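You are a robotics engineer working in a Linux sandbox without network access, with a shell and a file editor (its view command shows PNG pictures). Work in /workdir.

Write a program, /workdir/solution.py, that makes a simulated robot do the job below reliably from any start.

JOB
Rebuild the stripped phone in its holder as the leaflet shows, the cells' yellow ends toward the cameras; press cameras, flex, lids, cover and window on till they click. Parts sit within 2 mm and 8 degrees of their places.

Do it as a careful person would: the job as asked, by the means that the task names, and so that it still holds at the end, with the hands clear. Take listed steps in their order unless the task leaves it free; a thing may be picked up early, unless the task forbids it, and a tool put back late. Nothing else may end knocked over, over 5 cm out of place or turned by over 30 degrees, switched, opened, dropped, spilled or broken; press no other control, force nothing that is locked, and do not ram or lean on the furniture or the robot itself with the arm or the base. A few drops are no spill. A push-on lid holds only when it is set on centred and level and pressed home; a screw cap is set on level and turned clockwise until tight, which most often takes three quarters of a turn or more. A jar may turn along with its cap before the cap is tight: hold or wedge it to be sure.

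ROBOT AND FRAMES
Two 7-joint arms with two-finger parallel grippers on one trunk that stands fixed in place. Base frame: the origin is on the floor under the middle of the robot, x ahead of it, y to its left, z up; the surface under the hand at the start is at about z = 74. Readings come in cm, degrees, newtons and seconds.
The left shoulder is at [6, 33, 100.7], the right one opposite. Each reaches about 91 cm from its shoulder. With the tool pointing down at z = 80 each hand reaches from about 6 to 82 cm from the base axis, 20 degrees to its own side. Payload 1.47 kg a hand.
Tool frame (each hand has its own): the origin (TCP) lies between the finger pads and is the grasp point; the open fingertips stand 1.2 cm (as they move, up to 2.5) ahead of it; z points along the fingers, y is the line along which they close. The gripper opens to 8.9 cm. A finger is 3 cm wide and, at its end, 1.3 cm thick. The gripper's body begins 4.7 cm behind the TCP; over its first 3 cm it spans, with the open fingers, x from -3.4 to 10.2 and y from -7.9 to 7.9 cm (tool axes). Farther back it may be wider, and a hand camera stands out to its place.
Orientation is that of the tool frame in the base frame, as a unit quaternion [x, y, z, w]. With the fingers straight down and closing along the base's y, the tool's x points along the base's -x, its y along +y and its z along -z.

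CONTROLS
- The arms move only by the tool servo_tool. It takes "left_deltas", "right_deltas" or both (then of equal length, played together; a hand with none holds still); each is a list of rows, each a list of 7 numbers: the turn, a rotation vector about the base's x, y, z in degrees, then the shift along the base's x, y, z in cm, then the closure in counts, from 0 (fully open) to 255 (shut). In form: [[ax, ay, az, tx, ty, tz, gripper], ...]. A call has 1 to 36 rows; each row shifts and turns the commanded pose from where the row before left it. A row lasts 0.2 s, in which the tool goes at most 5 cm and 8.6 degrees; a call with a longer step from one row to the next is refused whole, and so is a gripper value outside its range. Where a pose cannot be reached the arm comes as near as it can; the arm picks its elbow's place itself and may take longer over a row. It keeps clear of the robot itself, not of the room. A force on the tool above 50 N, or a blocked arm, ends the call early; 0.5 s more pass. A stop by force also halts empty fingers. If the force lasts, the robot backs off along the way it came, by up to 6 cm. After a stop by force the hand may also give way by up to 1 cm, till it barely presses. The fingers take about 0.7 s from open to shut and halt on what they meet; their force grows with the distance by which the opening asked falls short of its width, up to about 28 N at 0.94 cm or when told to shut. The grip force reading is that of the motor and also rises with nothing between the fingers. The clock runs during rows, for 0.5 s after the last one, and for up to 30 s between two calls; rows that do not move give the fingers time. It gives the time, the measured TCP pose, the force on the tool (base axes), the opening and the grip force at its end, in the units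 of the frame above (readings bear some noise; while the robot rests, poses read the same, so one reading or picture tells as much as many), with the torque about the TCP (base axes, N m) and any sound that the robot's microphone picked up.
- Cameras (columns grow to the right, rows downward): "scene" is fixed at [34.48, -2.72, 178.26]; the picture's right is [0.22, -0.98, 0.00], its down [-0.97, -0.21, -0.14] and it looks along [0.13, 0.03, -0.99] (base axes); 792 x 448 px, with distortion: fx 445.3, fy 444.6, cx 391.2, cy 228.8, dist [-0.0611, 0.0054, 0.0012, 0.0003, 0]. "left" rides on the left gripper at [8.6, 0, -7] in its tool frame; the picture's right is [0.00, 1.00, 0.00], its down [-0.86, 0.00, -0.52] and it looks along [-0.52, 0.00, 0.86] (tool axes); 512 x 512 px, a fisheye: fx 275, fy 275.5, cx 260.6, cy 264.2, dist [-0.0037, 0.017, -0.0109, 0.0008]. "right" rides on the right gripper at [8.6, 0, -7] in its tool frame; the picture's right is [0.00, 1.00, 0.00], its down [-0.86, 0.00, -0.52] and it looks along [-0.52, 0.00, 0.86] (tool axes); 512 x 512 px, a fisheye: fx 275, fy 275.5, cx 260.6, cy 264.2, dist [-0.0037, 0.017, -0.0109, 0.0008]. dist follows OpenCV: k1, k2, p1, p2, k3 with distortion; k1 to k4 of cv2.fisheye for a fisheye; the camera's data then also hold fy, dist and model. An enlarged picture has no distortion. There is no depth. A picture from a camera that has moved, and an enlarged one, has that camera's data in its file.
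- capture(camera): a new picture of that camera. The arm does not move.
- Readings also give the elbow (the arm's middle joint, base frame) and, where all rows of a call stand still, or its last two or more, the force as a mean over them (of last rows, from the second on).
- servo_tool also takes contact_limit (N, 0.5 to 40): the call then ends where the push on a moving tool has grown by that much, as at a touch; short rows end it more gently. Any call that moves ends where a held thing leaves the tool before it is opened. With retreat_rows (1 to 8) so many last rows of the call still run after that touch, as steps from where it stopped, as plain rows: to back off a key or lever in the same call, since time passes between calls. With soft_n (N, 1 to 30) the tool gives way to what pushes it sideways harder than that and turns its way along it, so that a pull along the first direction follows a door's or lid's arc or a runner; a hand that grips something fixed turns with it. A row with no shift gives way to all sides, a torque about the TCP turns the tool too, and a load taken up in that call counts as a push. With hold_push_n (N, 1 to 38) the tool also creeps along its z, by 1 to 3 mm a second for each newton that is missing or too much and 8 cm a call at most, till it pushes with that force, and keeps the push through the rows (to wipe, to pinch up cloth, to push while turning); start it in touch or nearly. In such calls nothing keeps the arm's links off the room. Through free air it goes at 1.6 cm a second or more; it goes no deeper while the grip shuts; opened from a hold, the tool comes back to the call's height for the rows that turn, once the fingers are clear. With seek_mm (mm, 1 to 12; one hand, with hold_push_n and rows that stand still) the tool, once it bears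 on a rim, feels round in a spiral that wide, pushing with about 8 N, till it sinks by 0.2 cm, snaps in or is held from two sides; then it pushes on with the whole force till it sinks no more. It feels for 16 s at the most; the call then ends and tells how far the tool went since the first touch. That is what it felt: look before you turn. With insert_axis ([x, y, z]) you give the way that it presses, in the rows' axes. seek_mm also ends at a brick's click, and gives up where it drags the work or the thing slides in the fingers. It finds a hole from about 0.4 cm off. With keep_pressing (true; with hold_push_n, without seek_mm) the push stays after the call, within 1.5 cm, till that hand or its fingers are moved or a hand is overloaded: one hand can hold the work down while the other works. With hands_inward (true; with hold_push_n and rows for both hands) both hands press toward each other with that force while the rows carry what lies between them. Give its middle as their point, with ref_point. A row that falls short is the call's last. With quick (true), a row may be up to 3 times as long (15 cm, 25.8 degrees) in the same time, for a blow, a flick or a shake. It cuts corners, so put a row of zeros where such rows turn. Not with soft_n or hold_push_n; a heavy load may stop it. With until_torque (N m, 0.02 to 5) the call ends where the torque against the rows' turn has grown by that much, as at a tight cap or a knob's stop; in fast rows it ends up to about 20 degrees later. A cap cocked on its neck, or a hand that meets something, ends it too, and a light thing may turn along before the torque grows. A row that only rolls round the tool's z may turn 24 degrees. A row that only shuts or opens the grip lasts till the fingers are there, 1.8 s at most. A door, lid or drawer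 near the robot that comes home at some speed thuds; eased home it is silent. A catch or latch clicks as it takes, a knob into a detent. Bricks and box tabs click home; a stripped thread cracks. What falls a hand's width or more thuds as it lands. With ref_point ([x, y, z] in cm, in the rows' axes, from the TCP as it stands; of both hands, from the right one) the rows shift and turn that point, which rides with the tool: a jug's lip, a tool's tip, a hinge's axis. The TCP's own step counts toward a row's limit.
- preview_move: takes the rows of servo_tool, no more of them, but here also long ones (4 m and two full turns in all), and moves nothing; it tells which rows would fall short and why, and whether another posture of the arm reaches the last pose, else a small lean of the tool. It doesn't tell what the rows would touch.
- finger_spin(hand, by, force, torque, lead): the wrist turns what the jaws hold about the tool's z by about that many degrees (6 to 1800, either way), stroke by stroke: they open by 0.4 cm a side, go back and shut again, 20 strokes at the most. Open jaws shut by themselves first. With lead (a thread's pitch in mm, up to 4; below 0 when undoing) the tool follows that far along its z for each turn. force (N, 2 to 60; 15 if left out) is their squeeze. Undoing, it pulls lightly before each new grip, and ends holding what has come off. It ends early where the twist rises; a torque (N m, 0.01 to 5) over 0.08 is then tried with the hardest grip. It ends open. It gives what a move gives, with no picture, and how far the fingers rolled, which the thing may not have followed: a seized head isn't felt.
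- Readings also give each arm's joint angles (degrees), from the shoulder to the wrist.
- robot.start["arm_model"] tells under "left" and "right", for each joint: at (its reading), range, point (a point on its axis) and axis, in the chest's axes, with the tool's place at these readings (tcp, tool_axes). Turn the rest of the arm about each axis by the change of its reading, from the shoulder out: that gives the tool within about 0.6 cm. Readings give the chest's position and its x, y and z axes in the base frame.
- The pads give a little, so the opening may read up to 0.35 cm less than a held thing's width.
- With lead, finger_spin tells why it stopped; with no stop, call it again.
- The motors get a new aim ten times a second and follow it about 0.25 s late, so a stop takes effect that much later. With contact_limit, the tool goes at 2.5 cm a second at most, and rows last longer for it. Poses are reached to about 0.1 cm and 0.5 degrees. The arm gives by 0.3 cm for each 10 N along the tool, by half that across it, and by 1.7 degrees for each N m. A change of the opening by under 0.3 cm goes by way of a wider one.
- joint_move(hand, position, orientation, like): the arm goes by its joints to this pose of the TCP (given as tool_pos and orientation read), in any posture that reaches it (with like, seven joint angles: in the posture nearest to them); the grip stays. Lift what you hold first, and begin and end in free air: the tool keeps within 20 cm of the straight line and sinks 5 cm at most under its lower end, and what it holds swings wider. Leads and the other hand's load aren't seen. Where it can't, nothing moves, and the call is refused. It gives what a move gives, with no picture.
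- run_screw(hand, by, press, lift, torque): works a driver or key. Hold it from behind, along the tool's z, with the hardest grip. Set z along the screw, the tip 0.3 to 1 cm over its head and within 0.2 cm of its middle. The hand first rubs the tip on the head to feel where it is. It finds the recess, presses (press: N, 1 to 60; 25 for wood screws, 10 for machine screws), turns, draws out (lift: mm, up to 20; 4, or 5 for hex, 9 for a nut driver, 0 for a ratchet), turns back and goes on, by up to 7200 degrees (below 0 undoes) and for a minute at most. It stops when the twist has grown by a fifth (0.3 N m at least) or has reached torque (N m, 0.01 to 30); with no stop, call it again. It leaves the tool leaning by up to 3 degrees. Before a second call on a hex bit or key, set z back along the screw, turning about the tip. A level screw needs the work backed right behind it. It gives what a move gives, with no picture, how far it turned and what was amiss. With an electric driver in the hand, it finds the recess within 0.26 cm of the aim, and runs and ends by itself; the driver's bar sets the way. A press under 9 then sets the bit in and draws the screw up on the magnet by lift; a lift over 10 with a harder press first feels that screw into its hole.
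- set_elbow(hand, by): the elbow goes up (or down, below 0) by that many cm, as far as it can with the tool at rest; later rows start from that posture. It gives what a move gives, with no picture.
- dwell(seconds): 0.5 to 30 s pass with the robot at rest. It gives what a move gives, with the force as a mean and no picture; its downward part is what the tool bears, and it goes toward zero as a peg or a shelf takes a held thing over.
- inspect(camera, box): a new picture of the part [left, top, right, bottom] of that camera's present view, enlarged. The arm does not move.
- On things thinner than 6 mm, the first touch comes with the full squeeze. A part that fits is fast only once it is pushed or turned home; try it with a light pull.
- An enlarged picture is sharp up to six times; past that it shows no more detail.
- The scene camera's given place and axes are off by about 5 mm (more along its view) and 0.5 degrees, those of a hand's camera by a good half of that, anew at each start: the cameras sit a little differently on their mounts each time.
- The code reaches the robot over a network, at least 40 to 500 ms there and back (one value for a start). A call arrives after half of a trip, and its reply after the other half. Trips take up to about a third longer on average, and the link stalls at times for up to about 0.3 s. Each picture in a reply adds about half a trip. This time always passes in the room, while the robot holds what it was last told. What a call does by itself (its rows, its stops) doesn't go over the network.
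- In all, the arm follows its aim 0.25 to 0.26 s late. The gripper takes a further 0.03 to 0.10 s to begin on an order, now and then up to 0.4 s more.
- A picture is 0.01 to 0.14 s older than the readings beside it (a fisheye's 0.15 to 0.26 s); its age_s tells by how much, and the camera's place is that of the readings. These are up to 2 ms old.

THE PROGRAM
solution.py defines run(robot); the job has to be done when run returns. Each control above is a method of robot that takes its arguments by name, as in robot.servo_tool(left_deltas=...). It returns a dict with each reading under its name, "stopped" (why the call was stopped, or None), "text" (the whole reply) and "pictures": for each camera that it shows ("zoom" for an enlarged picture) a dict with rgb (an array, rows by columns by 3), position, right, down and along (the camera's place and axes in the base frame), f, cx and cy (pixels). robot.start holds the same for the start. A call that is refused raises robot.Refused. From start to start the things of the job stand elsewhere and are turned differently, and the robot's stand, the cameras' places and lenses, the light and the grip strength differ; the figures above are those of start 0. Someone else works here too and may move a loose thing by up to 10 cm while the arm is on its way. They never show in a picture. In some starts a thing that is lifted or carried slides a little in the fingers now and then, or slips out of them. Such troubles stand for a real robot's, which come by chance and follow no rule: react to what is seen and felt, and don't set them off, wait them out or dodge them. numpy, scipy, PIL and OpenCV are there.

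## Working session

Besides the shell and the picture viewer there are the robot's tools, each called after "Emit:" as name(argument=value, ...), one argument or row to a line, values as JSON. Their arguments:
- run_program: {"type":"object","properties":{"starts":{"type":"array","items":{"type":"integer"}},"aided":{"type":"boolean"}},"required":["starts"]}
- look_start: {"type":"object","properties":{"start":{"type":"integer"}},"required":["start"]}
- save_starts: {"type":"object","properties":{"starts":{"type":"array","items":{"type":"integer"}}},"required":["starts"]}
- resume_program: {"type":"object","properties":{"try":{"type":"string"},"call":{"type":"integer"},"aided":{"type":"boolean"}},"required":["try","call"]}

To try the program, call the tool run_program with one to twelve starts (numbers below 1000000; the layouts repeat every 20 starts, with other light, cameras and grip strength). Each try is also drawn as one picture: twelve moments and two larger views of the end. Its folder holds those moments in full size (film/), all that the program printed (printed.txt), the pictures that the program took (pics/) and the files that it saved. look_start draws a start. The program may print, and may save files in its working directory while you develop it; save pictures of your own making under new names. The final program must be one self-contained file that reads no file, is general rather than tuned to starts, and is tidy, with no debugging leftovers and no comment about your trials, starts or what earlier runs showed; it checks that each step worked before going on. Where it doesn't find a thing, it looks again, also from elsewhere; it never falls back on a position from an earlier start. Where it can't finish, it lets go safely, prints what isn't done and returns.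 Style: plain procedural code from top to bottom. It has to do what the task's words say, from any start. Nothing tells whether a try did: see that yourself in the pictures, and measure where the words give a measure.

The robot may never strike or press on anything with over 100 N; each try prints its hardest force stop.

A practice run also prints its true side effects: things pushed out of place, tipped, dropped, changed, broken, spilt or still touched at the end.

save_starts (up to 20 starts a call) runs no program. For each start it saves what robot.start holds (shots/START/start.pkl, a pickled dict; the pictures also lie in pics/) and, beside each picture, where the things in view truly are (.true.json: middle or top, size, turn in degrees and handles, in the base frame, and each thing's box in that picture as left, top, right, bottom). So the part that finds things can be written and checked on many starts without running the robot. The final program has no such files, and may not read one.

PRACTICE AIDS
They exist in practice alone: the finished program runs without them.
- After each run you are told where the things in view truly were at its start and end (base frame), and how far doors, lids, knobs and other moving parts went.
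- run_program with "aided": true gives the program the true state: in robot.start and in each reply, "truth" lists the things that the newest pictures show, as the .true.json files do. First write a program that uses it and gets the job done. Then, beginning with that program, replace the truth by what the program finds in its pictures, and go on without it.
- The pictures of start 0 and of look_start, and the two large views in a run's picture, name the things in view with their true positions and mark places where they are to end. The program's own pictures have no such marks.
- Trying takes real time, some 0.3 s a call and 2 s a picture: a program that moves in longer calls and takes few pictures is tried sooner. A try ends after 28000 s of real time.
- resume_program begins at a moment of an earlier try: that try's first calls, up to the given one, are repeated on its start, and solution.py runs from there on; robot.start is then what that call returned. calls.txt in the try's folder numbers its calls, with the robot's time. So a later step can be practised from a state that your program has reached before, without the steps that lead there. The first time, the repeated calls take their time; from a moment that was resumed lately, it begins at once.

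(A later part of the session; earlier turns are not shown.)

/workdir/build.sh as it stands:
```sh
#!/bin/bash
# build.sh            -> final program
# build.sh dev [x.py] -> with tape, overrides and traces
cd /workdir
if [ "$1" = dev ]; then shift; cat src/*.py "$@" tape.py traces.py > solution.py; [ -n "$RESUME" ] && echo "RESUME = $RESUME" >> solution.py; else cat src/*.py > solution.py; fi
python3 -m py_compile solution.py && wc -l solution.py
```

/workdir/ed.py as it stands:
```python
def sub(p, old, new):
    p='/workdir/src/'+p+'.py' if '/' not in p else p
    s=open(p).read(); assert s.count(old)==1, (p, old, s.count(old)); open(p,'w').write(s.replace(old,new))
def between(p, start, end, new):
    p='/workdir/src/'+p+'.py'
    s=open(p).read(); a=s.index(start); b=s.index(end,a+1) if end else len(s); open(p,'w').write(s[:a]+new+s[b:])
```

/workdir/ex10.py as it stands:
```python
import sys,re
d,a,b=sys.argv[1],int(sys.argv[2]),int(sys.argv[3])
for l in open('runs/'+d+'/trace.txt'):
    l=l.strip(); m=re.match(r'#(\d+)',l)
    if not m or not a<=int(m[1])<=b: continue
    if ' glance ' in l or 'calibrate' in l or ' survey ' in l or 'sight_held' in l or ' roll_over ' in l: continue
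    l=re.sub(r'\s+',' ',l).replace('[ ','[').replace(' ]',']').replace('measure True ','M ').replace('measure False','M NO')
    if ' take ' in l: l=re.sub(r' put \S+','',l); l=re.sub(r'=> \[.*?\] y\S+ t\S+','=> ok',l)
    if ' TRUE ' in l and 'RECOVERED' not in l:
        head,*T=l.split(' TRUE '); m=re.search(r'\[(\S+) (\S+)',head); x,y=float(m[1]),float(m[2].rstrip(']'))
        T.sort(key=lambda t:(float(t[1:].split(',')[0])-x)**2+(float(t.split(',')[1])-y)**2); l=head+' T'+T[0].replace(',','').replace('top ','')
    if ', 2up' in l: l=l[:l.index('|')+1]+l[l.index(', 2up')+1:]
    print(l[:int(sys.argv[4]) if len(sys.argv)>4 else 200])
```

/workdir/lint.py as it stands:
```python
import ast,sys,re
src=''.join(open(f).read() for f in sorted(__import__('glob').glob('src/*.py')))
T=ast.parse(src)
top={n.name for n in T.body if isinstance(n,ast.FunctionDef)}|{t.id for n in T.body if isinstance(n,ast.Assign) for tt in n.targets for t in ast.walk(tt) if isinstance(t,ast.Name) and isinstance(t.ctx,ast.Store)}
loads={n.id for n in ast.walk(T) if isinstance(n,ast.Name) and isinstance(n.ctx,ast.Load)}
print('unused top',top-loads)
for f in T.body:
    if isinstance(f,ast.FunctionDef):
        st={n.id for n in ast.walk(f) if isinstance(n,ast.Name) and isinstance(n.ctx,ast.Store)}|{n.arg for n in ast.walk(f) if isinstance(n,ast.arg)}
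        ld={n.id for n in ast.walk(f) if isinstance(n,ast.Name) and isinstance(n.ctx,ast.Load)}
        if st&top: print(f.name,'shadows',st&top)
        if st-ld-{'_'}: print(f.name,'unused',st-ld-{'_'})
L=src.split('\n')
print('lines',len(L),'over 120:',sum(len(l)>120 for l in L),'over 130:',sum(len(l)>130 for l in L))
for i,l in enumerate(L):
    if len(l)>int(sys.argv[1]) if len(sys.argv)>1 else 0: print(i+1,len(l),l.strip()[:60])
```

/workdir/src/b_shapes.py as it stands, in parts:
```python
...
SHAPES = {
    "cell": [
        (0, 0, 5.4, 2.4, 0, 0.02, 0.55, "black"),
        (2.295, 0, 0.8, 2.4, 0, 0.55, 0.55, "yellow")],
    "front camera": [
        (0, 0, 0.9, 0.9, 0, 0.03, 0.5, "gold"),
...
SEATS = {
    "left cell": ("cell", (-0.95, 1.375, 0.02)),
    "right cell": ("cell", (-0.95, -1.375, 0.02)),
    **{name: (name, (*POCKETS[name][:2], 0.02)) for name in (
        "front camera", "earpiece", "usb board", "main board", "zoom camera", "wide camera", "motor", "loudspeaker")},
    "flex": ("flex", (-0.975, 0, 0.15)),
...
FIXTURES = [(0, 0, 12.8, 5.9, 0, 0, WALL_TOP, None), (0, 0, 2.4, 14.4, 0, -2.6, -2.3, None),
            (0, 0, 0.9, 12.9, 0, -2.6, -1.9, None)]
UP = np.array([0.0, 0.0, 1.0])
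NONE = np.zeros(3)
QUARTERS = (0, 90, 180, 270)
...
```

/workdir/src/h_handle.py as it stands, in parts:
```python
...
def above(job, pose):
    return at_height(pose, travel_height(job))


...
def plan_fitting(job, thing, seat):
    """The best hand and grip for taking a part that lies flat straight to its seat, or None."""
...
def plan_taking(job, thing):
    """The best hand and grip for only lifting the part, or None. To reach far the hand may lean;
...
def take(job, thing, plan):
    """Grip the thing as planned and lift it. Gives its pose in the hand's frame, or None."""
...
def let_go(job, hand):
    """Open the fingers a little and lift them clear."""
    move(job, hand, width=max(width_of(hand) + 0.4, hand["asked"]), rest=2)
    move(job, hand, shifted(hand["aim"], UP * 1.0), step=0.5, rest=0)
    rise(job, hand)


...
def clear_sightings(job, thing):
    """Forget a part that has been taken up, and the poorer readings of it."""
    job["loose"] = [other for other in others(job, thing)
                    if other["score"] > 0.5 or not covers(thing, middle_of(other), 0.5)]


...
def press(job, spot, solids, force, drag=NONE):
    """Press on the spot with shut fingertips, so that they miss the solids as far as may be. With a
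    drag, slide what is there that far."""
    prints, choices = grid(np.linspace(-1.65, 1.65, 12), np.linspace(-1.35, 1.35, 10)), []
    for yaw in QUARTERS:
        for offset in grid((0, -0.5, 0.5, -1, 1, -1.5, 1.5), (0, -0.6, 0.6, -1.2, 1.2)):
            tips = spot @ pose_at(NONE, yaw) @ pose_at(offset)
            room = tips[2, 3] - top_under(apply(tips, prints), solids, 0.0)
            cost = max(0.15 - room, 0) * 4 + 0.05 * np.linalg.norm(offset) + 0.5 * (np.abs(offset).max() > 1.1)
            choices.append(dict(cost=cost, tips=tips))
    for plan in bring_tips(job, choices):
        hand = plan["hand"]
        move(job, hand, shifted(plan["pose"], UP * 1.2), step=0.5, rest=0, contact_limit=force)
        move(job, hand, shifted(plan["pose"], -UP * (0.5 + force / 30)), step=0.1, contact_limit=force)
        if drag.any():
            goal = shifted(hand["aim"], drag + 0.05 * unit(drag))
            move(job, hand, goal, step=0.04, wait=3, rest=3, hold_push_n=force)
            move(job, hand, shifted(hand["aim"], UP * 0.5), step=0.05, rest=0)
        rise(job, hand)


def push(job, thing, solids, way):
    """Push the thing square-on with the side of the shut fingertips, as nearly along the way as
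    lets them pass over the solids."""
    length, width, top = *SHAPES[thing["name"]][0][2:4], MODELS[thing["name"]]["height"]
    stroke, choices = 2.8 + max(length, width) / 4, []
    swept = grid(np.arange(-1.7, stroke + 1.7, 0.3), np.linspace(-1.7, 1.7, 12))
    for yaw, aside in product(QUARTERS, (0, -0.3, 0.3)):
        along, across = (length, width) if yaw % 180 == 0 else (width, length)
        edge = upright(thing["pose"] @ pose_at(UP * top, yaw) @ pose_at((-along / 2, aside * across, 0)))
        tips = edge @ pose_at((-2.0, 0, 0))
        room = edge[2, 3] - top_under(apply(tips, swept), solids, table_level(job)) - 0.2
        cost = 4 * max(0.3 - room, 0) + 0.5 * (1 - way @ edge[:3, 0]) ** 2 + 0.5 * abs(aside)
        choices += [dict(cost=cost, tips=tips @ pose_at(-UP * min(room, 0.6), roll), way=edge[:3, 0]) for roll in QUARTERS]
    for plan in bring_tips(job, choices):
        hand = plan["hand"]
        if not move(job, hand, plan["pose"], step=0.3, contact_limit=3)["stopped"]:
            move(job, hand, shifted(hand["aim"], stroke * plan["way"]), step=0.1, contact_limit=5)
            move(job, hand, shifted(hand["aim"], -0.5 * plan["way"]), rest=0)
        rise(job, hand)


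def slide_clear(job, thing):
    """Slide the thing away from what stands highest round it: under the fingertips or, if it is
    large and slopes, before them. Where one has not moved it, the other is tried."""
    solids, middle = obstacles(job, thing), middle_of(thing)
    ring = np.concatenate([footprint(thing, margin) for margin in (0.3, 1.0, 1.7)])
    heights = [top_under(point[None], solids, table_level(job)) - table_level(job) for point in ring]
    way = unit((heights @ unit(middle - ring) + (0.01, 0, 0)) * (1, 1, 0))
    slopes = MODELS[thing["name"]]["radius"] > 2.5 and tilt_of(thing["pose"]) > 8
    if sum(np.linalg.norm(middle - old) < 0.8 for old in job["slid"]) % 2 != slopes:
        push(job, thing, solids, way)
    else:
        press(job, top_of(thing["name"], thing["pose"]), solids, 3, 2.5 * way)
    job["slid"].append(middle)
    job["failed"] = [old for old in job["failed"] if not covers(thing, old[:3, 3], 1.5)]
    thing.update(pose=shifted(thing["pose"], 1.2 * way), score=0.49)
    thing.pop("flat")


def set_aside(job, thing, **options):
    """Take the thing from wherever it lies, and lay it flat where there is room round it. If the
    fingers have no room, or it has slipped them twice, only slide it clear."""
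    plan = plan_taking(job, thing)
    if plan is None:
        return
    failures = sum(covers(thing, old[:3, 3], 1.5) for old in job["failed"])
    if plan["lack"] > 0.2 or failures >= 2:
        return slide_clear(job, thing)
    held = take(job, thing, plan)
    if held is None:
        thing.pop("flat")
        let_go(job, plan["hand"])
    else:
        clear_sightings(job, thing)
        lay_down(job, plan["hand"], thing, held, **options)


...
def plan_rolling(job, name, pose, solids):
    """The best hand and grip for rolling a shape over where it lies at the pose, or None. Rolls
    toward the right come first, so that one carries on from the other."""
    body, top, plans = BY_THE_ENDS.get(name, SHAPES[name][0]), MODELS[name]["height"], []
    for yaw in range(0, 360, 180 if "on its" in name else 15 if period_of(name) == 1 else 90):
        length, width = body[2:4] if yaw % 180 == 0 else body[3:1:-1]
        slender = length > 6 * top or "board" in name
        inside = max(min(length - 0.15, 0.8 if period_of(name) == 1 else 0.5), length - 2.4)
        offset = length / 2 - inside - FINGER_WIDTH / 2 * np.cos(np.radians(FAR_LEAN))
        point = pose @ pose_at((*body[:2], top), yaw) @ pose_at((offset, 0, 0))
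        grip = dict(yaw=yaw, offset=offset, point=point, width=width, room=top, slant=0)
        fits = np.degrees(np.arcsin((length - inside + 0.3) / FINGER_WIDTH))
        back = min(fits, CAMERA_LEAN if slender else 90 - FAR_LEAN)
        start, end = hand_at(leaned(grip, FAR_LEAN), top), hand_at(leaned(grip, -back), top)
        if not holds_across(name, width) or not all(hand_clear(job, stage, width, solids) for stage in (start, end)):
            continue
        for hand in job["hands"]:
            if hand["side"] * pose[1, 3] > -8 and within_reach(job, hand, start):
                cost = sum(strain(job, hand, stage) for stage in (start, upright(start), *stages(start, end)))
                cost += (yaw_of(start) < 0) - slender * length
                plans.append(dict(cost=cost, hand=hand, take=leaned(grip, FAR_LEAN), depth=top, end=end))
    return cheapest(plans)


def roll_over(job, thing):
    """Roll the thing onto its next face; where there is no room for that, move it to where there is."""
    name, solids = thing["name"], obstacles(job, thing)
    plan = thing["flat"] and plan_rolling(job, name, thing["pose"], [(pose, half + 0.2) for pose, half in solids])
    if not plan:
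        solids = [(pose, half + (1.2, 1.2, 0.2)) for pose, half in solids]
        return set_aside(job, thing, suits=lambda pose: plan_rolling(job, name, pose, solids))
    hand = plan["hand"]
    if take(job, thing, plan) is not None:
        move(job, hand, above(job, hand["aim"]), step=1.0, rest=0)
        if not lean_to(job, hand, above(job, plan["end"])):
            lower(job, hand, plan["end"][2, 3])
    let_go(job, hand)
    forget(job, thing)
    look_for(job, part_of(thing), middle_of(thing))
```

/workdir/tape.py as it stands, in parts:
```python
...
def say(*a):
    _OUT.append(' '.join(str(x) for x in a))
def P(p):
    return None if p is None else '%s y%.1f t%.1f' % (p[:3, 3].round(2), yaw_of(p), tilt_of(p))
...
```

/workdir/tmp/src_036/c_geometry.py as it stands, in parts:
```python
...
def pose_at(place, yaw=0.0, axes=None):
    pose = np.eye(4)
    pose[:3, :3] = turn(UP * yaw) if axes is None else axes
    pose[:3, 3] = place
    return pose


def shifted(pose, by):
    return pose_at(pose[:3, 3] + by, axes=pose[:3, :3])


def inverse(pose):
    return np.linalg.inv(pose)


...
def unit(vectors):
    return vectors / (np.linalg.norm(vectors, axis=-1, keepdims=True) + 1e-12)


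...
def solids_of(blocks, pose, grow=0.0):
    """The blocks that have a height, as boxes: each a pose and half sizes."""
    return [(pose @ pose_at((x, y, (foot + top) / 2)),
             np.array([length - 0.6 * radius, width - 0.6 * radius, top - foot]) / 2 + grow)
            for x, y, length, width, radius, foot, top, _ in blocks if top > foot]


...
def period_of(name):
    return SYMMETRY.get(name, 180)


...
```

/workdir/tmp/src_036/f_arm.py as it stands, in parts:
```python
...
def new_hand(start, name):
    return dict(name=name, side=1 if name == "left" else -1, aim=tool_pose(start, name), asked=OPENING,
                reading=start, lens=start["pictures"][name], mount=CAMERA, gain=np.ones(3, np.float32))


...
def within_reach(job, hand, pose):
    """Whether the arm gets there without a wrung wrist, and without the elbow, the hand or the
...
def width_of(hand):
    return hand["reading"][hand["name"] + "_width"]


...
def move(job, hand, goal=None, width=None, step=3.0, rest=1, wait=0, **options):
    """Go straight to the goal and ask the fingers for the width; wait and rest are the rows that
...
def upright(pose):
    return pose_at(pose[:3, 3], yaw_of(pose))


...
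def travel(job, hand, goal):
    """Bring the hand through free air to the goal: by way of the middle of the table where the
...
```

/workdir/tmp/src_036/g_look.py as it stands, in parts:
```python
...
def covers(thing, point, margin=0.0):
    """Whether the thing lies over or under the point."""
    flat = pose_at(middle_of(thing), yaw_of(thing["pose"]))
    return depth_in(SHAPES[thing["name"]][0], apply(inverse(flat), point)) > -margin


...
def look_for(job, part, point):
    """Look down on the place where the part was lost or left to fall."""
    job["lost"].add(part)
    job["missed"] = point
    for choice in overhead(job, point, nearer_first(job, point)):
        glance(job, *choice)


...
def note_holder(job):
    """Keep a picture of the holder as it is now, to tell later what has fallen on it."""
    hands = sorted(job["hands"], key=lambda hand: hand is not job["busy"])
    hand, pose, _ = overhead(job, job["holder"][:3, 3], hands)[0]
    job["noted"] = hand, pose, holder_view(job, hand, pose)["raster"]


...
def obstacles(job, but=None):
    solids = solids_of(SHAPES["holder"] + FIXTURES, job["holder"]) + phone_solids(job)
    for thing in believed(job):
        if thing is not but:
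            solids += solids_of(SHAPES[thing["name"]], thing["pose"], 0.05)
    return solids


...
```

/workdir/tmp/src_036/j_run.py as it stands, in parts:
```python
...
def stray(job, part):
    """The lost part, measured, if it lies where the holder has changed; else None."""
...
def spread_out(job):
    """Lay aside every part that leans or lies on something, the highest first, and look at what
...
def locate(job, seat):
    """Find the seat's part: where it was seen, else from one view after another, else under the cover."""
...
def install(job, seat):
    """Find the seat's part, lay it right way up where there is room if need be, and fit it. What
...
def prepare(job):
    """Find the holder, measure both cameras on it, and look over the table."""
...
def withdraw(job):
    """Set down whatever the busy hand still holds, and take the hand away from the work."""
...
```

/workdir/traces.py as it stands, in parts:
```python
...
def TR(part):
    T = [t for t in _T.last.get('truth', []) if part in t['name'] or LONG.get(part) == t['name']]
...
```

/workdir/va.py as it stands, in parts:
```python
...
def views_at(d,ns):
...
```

```bash
cd /workdir; for s in 60 64; do echo == $s; python3 ex10.py 037_start$s 60 600 170 | grep -E 'flex|END|servo|joint' | sed 's/| .* T\[/T[/' ; done
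```

```text
== 60
#115 M flex [63.29 -12.54 73.98] y135.7 t0.0 flat T[63.3 -12.5 74.3] 74.50 y136 t0
#127 take flex right take 90 off -0.63 w 7.4 room 0.55/0.00 depth 0.55 gap 0.00 lean 65 slant 0 => ok w 7.35 depth 0.45
#139 look_for flex [63.29 -12.54 74.25]: flex upside down 0.70 [63.4 -12.4] z-0.2 T[63.4 -12.3 74.3] 74.50 y-47 t180
#144 M flex upside down [63.38 -12.41 73.98] y132.9 t0.0 flat T[63.4 -12.3 74.3] 74.50 y-47 t180
#153 take flex upside down right take 90 off 0.00 w 7.4 room 0.50/0.00 depth 0.50 gap 0.00 lean 0 slant 0 => ok w 7.37 depth 0.49
#160 lay_down flex upside down [48.51 -12.03 81.58] y-120.0 t0.0
#165 M flex upside down [48.7 -11.9 73.98] y149.6 t0.0 flat | 2up 0.87 z-0.4 t6, 2down 0.76 z0.1 t2, 2side 0.48 z0.0 t28
#174 take flex upside down right take 90 off 0.00 w 7.4 room 0.50/0.00 depth 0.50 gap 0.00 lean 0 slant 0 => ok w 7.36 depth 0.52
#182 lay_down flex upside down [42.51 -22.03 81.58] y160.0 t0.0
#188 M flex upside down [42.38 -22.17 73.98] y70.1 t0.0 flat | 2up 0.85 z-0.4 t3, 2down 0.79 z0.1 t3, 2side 0.48 z0.0 t30
#201 take flex upside down right take 270 off -0.68 w 7.4 room 0.50/0.00 depth 0.50 gap 0.00 lean 65 slant 0 => ok w 7.35 depth 0.44
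#214 look_for flex [42.38 -22.17 74.23]: flex 0.40 [43. -22.3] z-0.0 T[42.7 -22.3 74.5] 75.00 y250 t90
#223 M flex on its side [42.97 -22.4 73.98] y160.2 t0.0 flat T[42.7 -22.3 74.5] 75.00 y250 t90
#234 take flex on its side right take 0 off 0.00 w 7.4 room 0.95/0.00 depth 0.60 gap 0.00 lean 0 slant 0 => ok w 7.35 depth 0.66
#241 lay_down flex on its side [44.51 -28.03 81.58] y160.0 t0.0
#247 M flex on its side [44.75 -28.07 73.98] y160.1 t0.0 flat T[44.5 -28.0 74.5] 75.00 y250 t90
#258 take flex on its side right take 0 off 0.00 w 7.4 room 0.95/0.00 depth 0.60 gap 0.00 lean 0 slant 0 => ok w 7.36 depth 0.66
#265 lay_down flex on its side [48.51 -30.03 81.58] y140.0 t0.0
#271 M flex on its side [48.77 -30.31 73.98] y140.3 t0.0 flat T[48.7 -30.2 74.5] 75.00 y230 t90
#284 take flex on its side right take 0 off -0.73 w 7.4 room 1.00/0.00 depth 1.00 gap 0.00 lean 65 slant 0 => ok w 7.37 depth 0.88
#297 look_for flex [48.77 -30.31 74.48]: flex upside down 0.69 [48.3 -30.1] z-0.2 T[48.4 -30.0 74.3] 74.50 y231 t180
#304 M flex upside down [48.4 -30.04 73.98] y51.2 t0.0 flat T[48.4 -30.0 74.3] 74.50 y231 t180
#314 take flex upside down right take 90 off 0.00 w 7.4 room 0.50/0.00 depth 0.50 gap 0.00 lean 0 slant 0 => ok w 7.37 depth 0.52
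#322 lay_down flex upside down [46.51 -10.03 81.58] y80.0 t0.0
#327 M flex upside down [46.57 -10.04 73.98] y170.0 t0.0 flat T[46.5 -10.0 74.3] 74.50 y170 t180
#339 take flex upside down right take 90 off -0.68 w 7.4 room 0.50/0.00 depth 0.50 gap 0.00 lean 65 slant 0 => ok w 7.35 depth 0.44
#351 look_for flex [46.57 -10.04 74.23]: flex on its side 0.50 [46.3 -10.6] z0.4 T[46.5 -10.3 74.5] 75.00 y170 t90
#356 M flex on its side [46.44 -10.43 73.98] y79.8 t0.0 flat T[46.5 -10.3 74.5] 75.00 y170 t90
#366 take flex on its side right take 180 off 0.00 w 7.4 room 0.95/0.00 depth 0.60 gap 0.00 lean 0 slant 0 => ok w 7.33 depth 0.65
#373 lay_down flex on its side [42.51 -28.03 81.58] y-120.0 t0.0
#379 M flex on its side [42.39 -28.31 73.98] y59.9 t0.0 flat T[42.5 -28.1 74.5] 75.00 y150 t90
#392 take flex on its side right take 0 off -0.73 w 7.4 room 1.00/0.00 depth 1.00 gap 0.00 lean 65 slant 0 => ok w 7.37 depth 0.77
#404 look_for flex [42.39 -28.31 74.48]: flex upside down 0.69 [42.7 -28.] z-0.2 T[42.6 -28.0 74.3] 74.50 y150 t180
#412 M flex upside down [42.61 -28.04 73.98] y149.5 t0.0 flat T[42.6 -28.0 74.3] 74.50 y150 t180
#425 take flex upside down right take 270 off -0.68 w 7.4 room 0.50/0.00 depth 0.50 gap 0.00 lean 65 slant 0 => ok w 7.39 depth 0.44
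#437 look_for flex [42.61 -28.04 74.23]: flex on its side 0.45 [42.9 -27.6] z-0.2 T[42.8 -27.7 74.5] 75.00 y150 t90
#444 M flex on its side [42.93 -27.56 73.98] y-120.4 t0.0 flat T[42.8 -27.7 74.5] 75.00 y150 t90
#457 take flex on its side right take 180 off -0.73 w 7.4 room 1.00/0.00 depth 1.00 gap 0.00 lean 65 slant 0 => ok w 7.35 depth 1.28
#469 look_for flex [42.93 -27.56 74.48]: flex 0.82 [42.9 -27.9] z-0.3 T[42.9 -27.8 74.3] 74.50 y-34 t0
#476 M flex [43.03 -27.97 73.98] y146.3 t0.0 flat T[42.9 -27.8 74.3] 74.50 y-34 t0
== 64
#75 M flex [58.16 -16.79 73.96] y174.3 t0.0 flat T[58.1 -16.8 74.3] 74.50 y174 t0
#85 take flex right take 90 off 0.00 w 7.4 room 0.55/0.00 depth 0.55 gap 0.00 lean 0 slant 0 => ok w 7.36 depth 0.53
#92 lay_down flex [47.45 -31.03 81.56] y-100.0 t0.0
#95 M flex [47.48 -31.1 73.96] y169.9 t0.0 flat T[47.5 -31.0 74.3] 74.50 y170 t0
#103 take flex right take 90 off 0.00 w 7.4 room 0.55/0.00 depth 0.55 gap 0.00 lean 0 slant 0 => ok w 7.36 depth 0.53
#110 lay_down flex [47.38 -31.08 81.56] y-101.1 t0.0
#113 M flex [47.37 -31.1 73.96] y170.0 t0.0 flat T[47.4 -31.0 74.3] 74.50 y170 t0
#125 take flex right take 270 off -0.63 w 7.4 room 0.55/0.00 depth 0.55 gap 0.00 lean 65 slant 0 => ok w 7.38 depth 0.47
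#137 look_for flex [47.37 -31.1 74.24]: flex upside down 0.63 [47.1 -31.7] z-0.3 T[47.1 -31.8 74.3] 74.50 y-10 t180
#142 M NO flex upside down [47.14 -31.72 73.72] y169.6 t1.0 raised T[54.3 -28.8 74.3] 74.50 y-11 t180
#152 M flex upside down [54.22 -28.85 73.96] y169.5 t0.0 flat T[54.3 -28.8 74.3] 74.50 y-11 t180
#162 take flex upside down right take 90 off 0.00 w 7.4 room 0.50/0.00 depth 0.50 gap 0.00 lean 0 slant 0 => ok w 7.36 depth 0.55
#169 lay_down flex upside down [49.45 -33.03 81.56] y-100.0 t0.0
#175 M flex upside down [49.48 -33.01 73.96] y170.0 t0.0 flat T[49.5 -32.9 74.3] 74.50 y-10 t180
#185 take flex upside down right take 90 off 0.00 w 7.4 room 0.50/0.00 depth 0.50 gap 0.00 lean 0 slant 0 => ok w 7.34 depth 0.51
#192 lay_down flex upside down [49.48 -33.03 81.56] y-99.8 t0.0
#198 M flex upside down [49.25 -33. 73.96] y170.1 t0.0 flat T[49.3 -33.0 74.3] 74.50 y-10 t180
#208 take flex upside down right take 90 off 0.00 w 7.4 room 0.50/0.00 depth 0.50 gap 0.00 lean 0 slant 0 => ok w 7.37 depth 0.51
#215 lay_down flex upside down [49.33 -33.02 81.56] y-99.9 t0.0
#221 M flex upside down [49.33 -33.05 73.96] y170.1 t0.0 flat T[49.3 -33.0 74.3] 74.50 y-10 t180
#231 take flex upside down right take 90 off 0.00 w 7.4 room 0.50/0.00 depth 0.50 gap 0.00 lean 0 slant 0 => ok w 7.36 depth 0.52
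#238 lay_down flex upside down [47.45 -31.03 81.56] y-100.0 t0.0
#243 M flex upside down [47.46 -31.13 73.96] y170.2 t0.0 flat | 2up 0.00 z-0.6 t8, 2down 0.77 z-0.0 t1, 2side 0.00 z-0.8 t14
#255 take flex upside down right take 270 off -0.68 w 7.4 room 0.50/0.00 depth 0.50 gap 0.00 lean 65 slant 0 => ok w 7.37 depth 0.40
#267 look_for flex [47.46 -31.13 74.21]: flex 0.40 [47.7 -30.9] z-0.0 T[47.5 -30.8 74.5] 75.00 y-10 t90
#275 M flex on its side [47.54 -30.56 73.96] y-100.2 t0.0 flat T[47.5 -30.8 74.5] 75.00 y-10 t90
#285 take flex on its side right take 0 off 0.00 w 7.4 room 0.95/0.00 depth 0.60 gap 0.00 lean 0 slant 0 => ok w 7.34 depth 0.68
#292 lay_down flex on its side [47.45 -27.03 81.56] y-100.0 t0.0
#297 M flex on its side [47.44 -26.74 73.96] y-100.2 t0.0 flat T[47.5 -27.0 74.5] 75.00 y-10 t90
#307 take flex on its side right take 0 off 0.00 w 7.4 room 0.95/0.00 depth 0.60 gap 0.00 lean 0 slant 0 => ok w 7.35 depth 0.68
#314 lay_down flex on its side [47.45 -31.03 81.56] y-100.0 t0.0
#319 M flex on its side [47.64 -30.64 73.96] y-99.9 t0.0 flat T[47.6 -30.9 74.5] 75.00 y-10 t90
#329 take flex on its side right take 0 off 0.00 w 7.4 room 0.95/0.00 depth 0.60 gap 0.00 lean 0 slant 0 => ok w 7.37 depth 0.72
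#336 lay_down flex on its side [47.5 -31.03 81.56] y-99.8 t0.0
#341 M flex on its side [47.63 -30.58 73.96] y-99.8 t0.0 flat T[47.6 -30.8 74.5] 75.00 y-10 t90
#351 take flex on its side right take 0 off 0.00 w 7.4 room 0.95/0.00 depth 0.60 gap 0.00 lean 0 slant 0 => ok w 7.34 depth 0.68
#358 lay_down flex on its side [47.5 -30.92 81.56] y-100.0 t0.0
#363 M flex on its side [47.62 -30.54 73.96] y-99.9 t0.0 flat T[47.6 -30.7 74.5] 75.00 y-10 t90
#373 take flex on its side right take 0 off 0.00 w 7.4 room 0.95/0.00 depth 0.60 gap 0.00 lean 0 slant 0 => ok w 7.37 depth 0.69
#380 lay_down flex on its side [47.46 -30.86 81.56] y-100.0 t0.0
#385 M flex on its side [47.56 -30.54 73.96] y-99.8 t0.0 flat T[47.5 -30.8 74.5] 75.00 y-10 t90
#397 take flex on its side right take 180 off -0.73 w 7.4 room 1.00/0.00 depth 1.00 gap 0.00 lean 65 slant 0 => ok w 7.36 depth 1.30
#409 look_for flex [47.56 -30.54 74.46]: flex 0.72 [47.6 -30.4] z-0.2 T[47.6 -30.5 74.3] 74.50 y172 t0
#414 M flex [47.6 -30.51 73.96] y171.9 t0.0 flat T[47.6 -30.5 74.3] 74.50 y172 t0Traceback (most recent call last):
  File "/workdir/ex10.py", line 10, in <module>
    head,*T=l.split(' TRUE '); m=re.search(r'\[(\S+) (\S+)',head); x,y=float(m[1]),float(m[2].rstrip(']'))
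                                                                             ~^^^
TypeError: 'NoneType' object is not subscriptable
Traceback (most recent call last):
  File "/workdir/ex10.py", line 10, in <module>
    head,*T=l.split(' TRUE '); m=re.search(r'\[(\S+) (\S+)',head); x,y=float(m[1]),float(m[2].rstrip(']'))
                                                                             ~^^^
TypeError: 'NoneType' object is not subscriptable
```

```bash
cd /workdir && sed -i "s/if ' TRUE ' in l and 'RECOVERED' not in l:/if ' TRUE ' in l and 'RECOVERED' not in l and ' END ' not in l:/" ex10.py; for s in 66 71 78; do echo == $s; python3 ex10.py 037_start$s 60 600 170 | grep -E 'flex|END|servo|joint' | grep -v look_for | sed 's/| .* T\[/T[/; s/ room.*lean/ lean/; s/flex //' ; done; cat va.py | head -40
```

```text
== 66
#93 M [59.04 -26.86 74.01] y24.3 t0.0 flat T[58.9 -26.9 74.3] 74.50 y204 t0
#103 take right take 90 off 0.00 w 7.4 lean 0 slant 0 => ok w 7.36 depth 0.51
#110 lay_down [52.53 -33.96 81.61] y80.0 t0.0
#113 M [52.5 -34.15 74.01] y169.9 t0.0 flat T[52.5 -34.1 74.3] 74.50 y170 t0
#125 take right take 270 off -0.63 w 7.4 lean 65 slant 0 => ok w 7.37 depth 0.44
#142 M upside down [52.52 -34.28 74.01] y168.4 t0.0 flat | 2up 0.85 z-0.3 t5, 2down 0.78 z0.2 t4, 2side 0.54 z0.2 t31
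#151 take upside down right take 90 off 0.00 w 7.4 lean 0 slant 0 => ok w 7.37 depth 0.52
#159 lay_down upside down [50.53 -37.96 81.61] y80.0 t0.0
#166 M upside down [50.59 -37.99 74.01] y169.9 t0.0 flat T[50.5 -38.0 74.3] 74.50 y170 t180
#176 take upside down right take 90 off 0.00 w 7.4 lean 0 slant 0 => ok w 7.35 depth 0.54
#183 lay_down upside down [52.53 -33.96 81.61] y-100.0 t0.0
#188 M upside down [52.69 -33.86 74.01] y169.9 t0.0 flat | 2up 0.00 z-0.5 t1, 2down 0.78 z0.0 t1, 2side 0.29 z0.7 t24
#197 take upside down right take 90 off 0.00 w 7.4 lean 0 slant 0 => ok w 7.39 depth 0.49
#205 lay_down upside down [32.53 -19.96 81.61] y100.0 t0.0
#212 M upside down [32.73 -19.95 74.01] y9.8 t0.0 flat T[32.7 -20.0 74.3] 74.50 y10 t180
#226 take upside down right take 270 off -0.68 w 7.4 lean 65 slant 0 => ok w 7.37 depth 0.52
#248 M on its side [32.92 -20.47 74.01] y99.4 t0.0 flat T[32.8 -20.4 74.5] 75.00 y9 t90
#259 take on its side right take 180 off 0.00 w 7.4 lean 0 slant 0 => ok w 7.37 depth 0.66
#266 lay_down on its side [32.53 -23.96 81.61] y-80.0 t0.0
#272 M on its side [32.56 -24.11 74.01] y99.9 t0.0 flat T[32.5 -23.9 74.5] 75.00 y10 t90
#283 take on its side right take 180 off 0.00 w 7.4 lean 0 slant 0 => ok w 7.36 depth 0.66
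#292 lay_down on its side [32.53 -19.96 81.61] y100.0 t0.0
#299 M on its side [32.61 -19.61 74.01] y-79.8 t0.0 flat T[32.6 -19.9 74.5] 75.00 y190 t90
#313 take on its side right take 0 off -0.73 w 7.4 lean 65 slant 0 => ok w 7.36 depth 0.87
#335 M upside down [32.72 -20.06 74.01] y10.5 t0.0 flat T[32.7 -20.1 74.3] 74.50 y190 t180
#345 take upside down right take 270 off 0.00 w 7.4 lean 0 slant 0 => ok w 7.35 depth 0.51
#352 lay_down upside down [52.53 -33.96 81.61] y-100.0 t0.0
#357 M upside down [52.69 -33.85 74.01] y170.1 t0.0 flat T[52.6 -33.8 74.3] 74.50 y170 t180
#366 take upside down right take 90 off 0.00 w 7.4 lean 0 slant 0 => ok w 7.37 depth 0.48
#373 lay_down upside down [32.53 -19.96 81.61] y-80.0 t0.0
#379 M upside down [32.51 -19.92 74.01] y10.0 t0.0 flat T[32.5 -19.9 74.3] 74.50 y190 t180
#393 take upside down right take 270 off -0.68 w 7.4 lean 65 slant 0 => ok w 7.35 depth 0.48
#415 M on its side [32.57 -20.41 74.01] y100.1 t0.0 flat T[32.6 -20.2 74.5] 75.00 y190 t90
#426 take on its side right take 180 off 0.00 w 7.4 lean 0 slant 0 => ok w 7.34 depth 0.67
#434 lay_down on its side [52.53 -35.96 81.61] y-40.0 t0.0
#439 M on its side [52.83 -36.1 74.01] y139.8 t0.0 flat T[52.6 -35.9 74.5] 75.00 y230 t90
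#451 take on its side right take 0 off -0.73 w 7.4 lean 65 slant 0 => ok w 7.38 depth 0.90
#468 M upside down [52.41 -35.73 74.01] y50.3 t0.0 flat T[52.4 -35.7 74.3] 74.50 y230 t180
#468 END upside down TRUE [52.4, -35.7, 74.3] top 74.50 y230 t180
== 71
#97 M [33.5 -19.26 74.] y97.4 t0.0 flat T[33.5 -19.2 74.3] 74.50 y-83 t0
#107 take right take 90 off 0.00 w 7.4 lean 0 slant 0 => ok w 7.35 depth 0.57
#116 lay_down [43.5 -29.05 81.6] y80.0 t0.0
#120 M [43.65 -28.79 74.] y170.2 t0.0 flat T[43.5 -28.9 74.3] 74.50 y170 t0
#134 take right take 270 off -0.63 w 7.4 lean 65 slant 0 => ok w 7.37 depth 0.50
#155 M on its side [43.79 -28.52 74.] y79.4 t0.0 flat T[43.7 -28.4 74.5] 75.00 y-10 t90
#166 take on its side right take 180 off 0.00 w 7.4 lean 0 slant 0 => ok w 7.33 depth 0.65
#175 lay_down on its side [43.5 -25.05 81.6] y80.0 t0.0
#182 M on its side [43.52 -24.93 74.] y-99.5 t0.0 flat T[43.4 -25.1 74.5] 75.00 y170 t90
#193 take on its side right take 0 off 0.00 w 7.4 lean 0 slant 0 => ok w 7.36 depth 0.68
#200 lay_down on its side [45.5 -29.05 81.6] y-100.0 t0.0
#205 M on its side [45.52 -28.69 74.] y-99.7 t0.0 flat T[45.5 -28.9 74.5] 75.00 y170 t90
#217 take on its side right take 180 off -0.73 w 7.4 lean 65 slant 0 => ok w 7.36 depth 1.22
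#234 M [45.59 -28.76 74.] y170.2 t0.0 flat T[45.6 -28.7 74.3] 74.50 y-10 t0
#234 END TRUE [45.6, -28.7, 74.3] top 74.50 y-10 t0
== 78
#83 servo_tool stopped in row 3: the held thing left the tool; the commanded pose is now the measured one
#119 M [61.16 -17.56 73.98] y145.1 t0.0 flat T[61.1 -17.7 74.3] 74.50 y145 t0
#129 take right take 270 off 0.00 w 7.4 lean 0 slant 0 => ok w 7.35 depth 0.50
#136 lay_down [43.54 15. 81.58] y80.0 t0.0
#139 M [43.62 14.87 73.98] y169.0 t0.0 flat T[43.5 14.8 74.3] 74.50 y169 t0
#154 take left take 90 off -0.63 w 7.4 lean 65 slant 0 => ok w 7.35 depth 0.45
#171 M upside down [43.71 15.05 73.98] y168.5 t0.0 flat | 2up 0.83 z-0.4 t2, 2down 0.78 z0.1 t2, 2side 0.00 z-0.7 t0
#180 take upside down left take 270 off 0.00 w 7.4 lean 0 slant 0 => ok w 7.37 depth 0.53
#187 lay_down upside down [43.54 11. 81.58] y-100.0 t0.0
#192 M upside down [43.71 11.11 73.98] y170.2 t0.0 flat | 2up 0.00 z-0.5 t2, 2down 0.78 z0.0 t2, 2side 0.34 z-0.0 t24
#201 take upside down left take 270 off 0.00 w 7.4 lean 0 slant 0 => ok w 7.35 depth 0.48
#208 lay_down upside down [43.54 15. 81.58] y80.0 t0.0
#213 M upside down [43.55 14.84 73.98] y170.2 t0.0 flat | 2up 0.83 z-0.4 t3, 2down 0.80 z0.1 t3, 2side 0.49 z0.2 t24
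#225 take upside down left take 90 off -0.68 w 7.4 lean 65 slant 0 => ok w 7.38 depth 0.44
#244 M on its side [43.53 13.95 73.98] y80.5 t0.0 flat T[43.5 14.5 74.5] 75.00 y170 t90
#254 take on its side left take 0 off 0.00 w 7.4 lean 0 slant 0 => ok w 7.36 depth 0.67
#261 lay_down on its side [43.54 11. 81.58] y80.0 t0.0
#266 M on its side [43.55 10.73 73.98] y80.2 t0.0 flat T[43.5 11.0 74.5] 75.00 y170 t90
#276 take on its side left take 0 off 0.00 w 7.4 lean 0 slant 0 => ok w 7.38 depth 0.68
#283 lay_down on its side [43.54 15. 81.58] y80.0 t0.0
#288 M on its side [43.49 14.72 73.98] y79.8 t0.0 flat T[43.5 14.9 74.5] 75.00 y170 t90
#300 take on its side left take 180 off -0.73 w 7.4 lean 65 slant 0 => ok w 7.36 depth 1.21
#317 M [43.53 14.78 73.98] y166.7 t0.0 flat T[43.5 14.9 74.3] 74.50 y-13 t0
#317 END TRUE [43.5, 14.9, 74.3] top 74.50 y-13 t0
# views_at(dir, [n...]) -> job (after prepare) and views of those inspect calls, using the current src
import sys,pickle,glob,os,time,numpy as np,cv2,loadtape
exec(''.join(open(f).read() for f in sorted(glob.glob('/workdir/src/*.py'))))
np.set_printoptions(precision=2,suppress=True,linewidth=200)
def views_at(d,ns):
    D=loadtape.load('runs/'+d); log=D['log']; f='tmp/job_%s.pkl'%d
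    if not os.path.exists(f):
        G={}; exec(compile(open('runs/'+d+'/solution.py').read(),'s','exec'),G)
        def stop(job): G['JOB']=job; raise G['EndOfTape']('x')
        G['spread_out']=stop; G['main'](None,'runs/'+d,None)
        pickle.dump(dict(G['JOB'],robot=None),open(f,'wb'))
    job=pickle.load(open(f,'rb')); V=[]
    for n in ns:
        while log[n-1]['name']!='inspect': n-=1
        e=log[n-1]; hand=[h for h in job['hands'] if h['name']==e['kw']['camera']][0]
        hand['reading']=[x['r'] for x in log[:n-1] if x['name']!='inspect' and 't' in x['r']][-1]
        class R:
            def inspect(s,**k): return dict(pictures={k:dict(p,rgb=cv2.imdecode(p['rgb'],1)) for k,p in e['r']['pictures'].items()})
        job['robot']=R(); V.append(dict(picture_of(job,hand,(0,0,1,1)),truth=e['r'].get('truth')))
    return job,V
def draw(items,size=420):
    ims=[]
    for v,shapes in items:
        im=v['rgb'].clip(0,255).astype('u1')[...,::-1].copy()
        for (name,p),c in zip(shapes,((0,255,0),(0,0,255),(255,0,0))):
            m=MODELS[name]
            for x,y in project(v,apply(p,visible_edges(v,m['edges'],p,m['blocks'],())[:,0]))[0]: cv2.circle(im,(int(x),int(y)),1,c,-1)
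        ims.append(cv2.resize(im[::-1,::-1],(size,size),interpolation=cv2.INTER_AREA))
    k=min(4,len(ims))
    while len(ims)%k: ims.append(ims[0]*0)
    cv2.imwrite('tmp/m.png',np.vstack([np.hstack(ims[i:i+k]) for i in range(0,len(ims),k)]))
```

```bash
cd /workdir && export OMP_NUM_THREADS=1 && cat > t60.py <<'E'
from va import *
job,_=views_at('037_start64',[])
job['busy']=job['hands'][0]
print(job['holder'][:3,3])
hs=solids_of(SHAPES["holder"] + FIXTURES, job["holder"])
for name in ('flex upside down','cover upside down','cell upside down'):
  for p in ((47.45,-31),(43.5,15),(32.5,-20),(40,-20),(50,-20)):
    print(name,p,''.join('#' if plan_rolling(job,name,pose_at((*p,74),y),hs) else '.' for y in range(90,270,2)))
E
python3 t60.py
```

```text
[38.45 -5.03 76.56]
flex upside down (47.45, -31) ........................................##############################....................
flex upside down (43.5, 15) ..........................#############################...................................
flex upside down (32.5, -20) .................................##################..................##...................
flex upside down (40, -20) .......................................#############......................................
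flex upside down (50, -20) ..........................................................................................
cover upside down (47.45, -31) ..........................................................................................
cover upside down (43.5, 15) ..........................................................................................
cover upside down (32.5, -20) #######...................................................................................
cover upside down (40, -20) #################..........................................................###############
cover upside down (50, -20) #........................................................................................#
cell upside down (47.45, -31) .........................................#############################....................
cell upside down (43.5, 15) ............................##########################..................#.................
cell upside down (32.5, -20) ######......................................##...........................................#
cell upside down (40, -20) ##############...............................##..............................#############
cell upside down (50, -20) #####........................................###........................................##
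```

```bash
cd /workdir && cat > /tmp/e4.py <<'E'
from ed import *
sub('h_handle','''        solids = [(pose, half + (1.2, 1.2, 0.2)) for pose, half in solids]
        return set_aside(job, thing, suits=lambda pose: plan_rolling(job, name, pose, solids))
''','''        solids, errors = [(pose, half + (1.2, 1.2, 0.2)) for pose, half in solids], (pose_at(NONE, -5), pose_at(NONE, 5))
        return set_aside(job, thing, suits=lambda pose: all(plan_rolling(job, name, pose @ off, solids) for off in errors))
''')
between('h_handle','def roll_over(','    hand = plan["hand"]\n    if take(job, thing, plan) is not None:\n        move(job, hand, above','''def roll_over(job, thing):
    """Roll the thing onto its next face; where there is no room for that, move it to where there is."""
    def plan_at(pose, margin=0.2):
        return plan_rolling(job, thing["name"], pose, [(box, half + (margin, margin, 0.2)) for box, half in solids])

    def roomy(pose):
        return all(plan_at(pose @ pose_at(NONE, yaw), 1.2) for yaw in (-5, 5))

    solids = obstacles(job, thing)
    plan = thing["flat"] and plan_at(thing["pose"])
    if not plan:
        return set_aside(job, thing, suits=roomy)
''')
sub('h_handle','''    """The best hand and grip for rolling a shape over where it lies at the pose, or None. Rolls
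    toward the right come first, so that one carries on from the other."""''','''    """The best hand and grip for rolling a shape over where it lies at the pose, or None. Rolls
    toward the right come first, so that one carries on from the other; only a flex on its side
    shows which way its top is."""''')
sub('h_handle','''    for yaw in range(0, 360, 180 if "on its" in name else 15 if period_of(name) == 1 else 90):
''','''    step = 180 if "on its" in name else 15 if period_of(name) == 1 else 90
    for yaw in range(180 * (name == "flex on its side"), 360, step):
''')
sub('h_handle','''        choices += [dict(cost=cost, tips=tips @ pose_at(-UP * min(room, 0.6), roll), way=edge[:3, 0]) for roll in QUARTERS]''',
'''        tips = shifted(tips, -UP * min(room, 0.6))
        choices += [dict(cost=cost, tips=tips @ pose_at(NONE, roll), way=edge[:3, 0]) for roll in QUARTERS]''')
sub('h_handle','''    way = unit((heights @ unit(middle - ring) + (0.01, 0, 0)) * (1, 1, 0))
''','''    inward = unit(job["holder"][:3, 3] - middle + (0.1, 0, 0))
    way = unit((heights @ unit(middle - ring) + 0.01 * inward) * (1, 1, 0))
''')
sub('h_handle','''    """Take the thing from wherever it lies, and lay it flat where there is room round it. If the
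    fingers have no room, or it has slipped them twice, only slide it clear."""
    plan = plan_taking(job, thing)
    if plan is None:
        return
    failures = sum(covers(thing, old[:3, 3], 1.5) for old in job["failed"])
    if plan["lack"] > 0.2 or failures >= 2:''','''    """Take the thing from wherever it lies, and lay it flat where there is room round it. If there
    is no grip with room for the fingers, or it has slipped them twice, only slide it clear."""
    plan = plan_taking(job, thing)
    failures = sum(covers(thing, old[:3, 3], 1.5) for old in job["failed"])
    if plan is None or plan["lack"] > 0.2 or failures >= 2:''')
E
PYTHONPATH=. python3 /tmp/e4.py && python3 lint.py 120 && cat > exp13.py <<'E'

# build up to the cover, then let it go beside the phone several times, to practise recovering it
def run(robot):
    hands = [new_hand(robot.start, name) for name in ("right", "left")]
    job = dict(robot=robot, hands=hands, busy=None, holder=None, filled=[], loose=[], lost=set(), failed=[], slid=[], clicks=0)
    prepare(job); spread_out(job)
    rng = np.random.default_rng(int(job['holder'][0, 3] * 1000))
    def recover(seat):
        part = SEATS[seat][0]
        for _ in range(16):
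            thing = (part in job["lost"] and stray(job, part)) or locate(job, seat)
            if thing is None: break
            elif thing["name"] != part: roll_over(job, thing)
            elif not thing["flat"] or plan_fitting(job, thing, seat) is None: set_aside(job, thing)
            else: say('#%d RECOVERED' % len(_T.log), seat, _, TR(part)); return True
        say('#%d NOT RECOVERED' % len(_T.log), seat, TR(part))
    for seat in SEATS:
        if seat == 'cover':
            note_holder(job)
            for k in range(5):
                thing = locate(job, seat)
                plan = thing and plan_fitting(job, thing, seat)
                held = plan and take(job, thing, plan)
                if held is None:
                    say('no take'); let_go(job, job['busy']); continue
                hand = plan['hand']; clear_sightings(job, thing)
                for _ in range(50):
                    y = rng.uniform(1.5, 7.5) * rng.choice((-1, -1, 1))
                    goal = job['holder'] @ pose_at((rng.uniform(-2.5, 2.5), y, 0), rng.normal(0, 3 * abs(y)) + rng.choice((0, 0, 180))) @ inverse(held)
                    goal = above(job, upright(goal))
                    if within_reach(job, hand, goal): break
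                travel(job, hand, goal)
                move(job, hand, width=width_of(hand) + 0.8, rest=4)
                say('#%d DROP' % len(_T.log), seat, P(inverse(job['holder']) @ goal @ held))
                look_for(job, seat, hand['aim'][:3, 3])
                if not recover(seat): return withdraw(job)
        if not install(job, seat): say('FAILED', seat); break
        job['filled'].append(seat)
    withdraw(job)
E
./build.sh dev exp13.py
```

```text
unused top {'run'}
lines 2114 over 120: 0 over 130: 0
2249 solution.py
```

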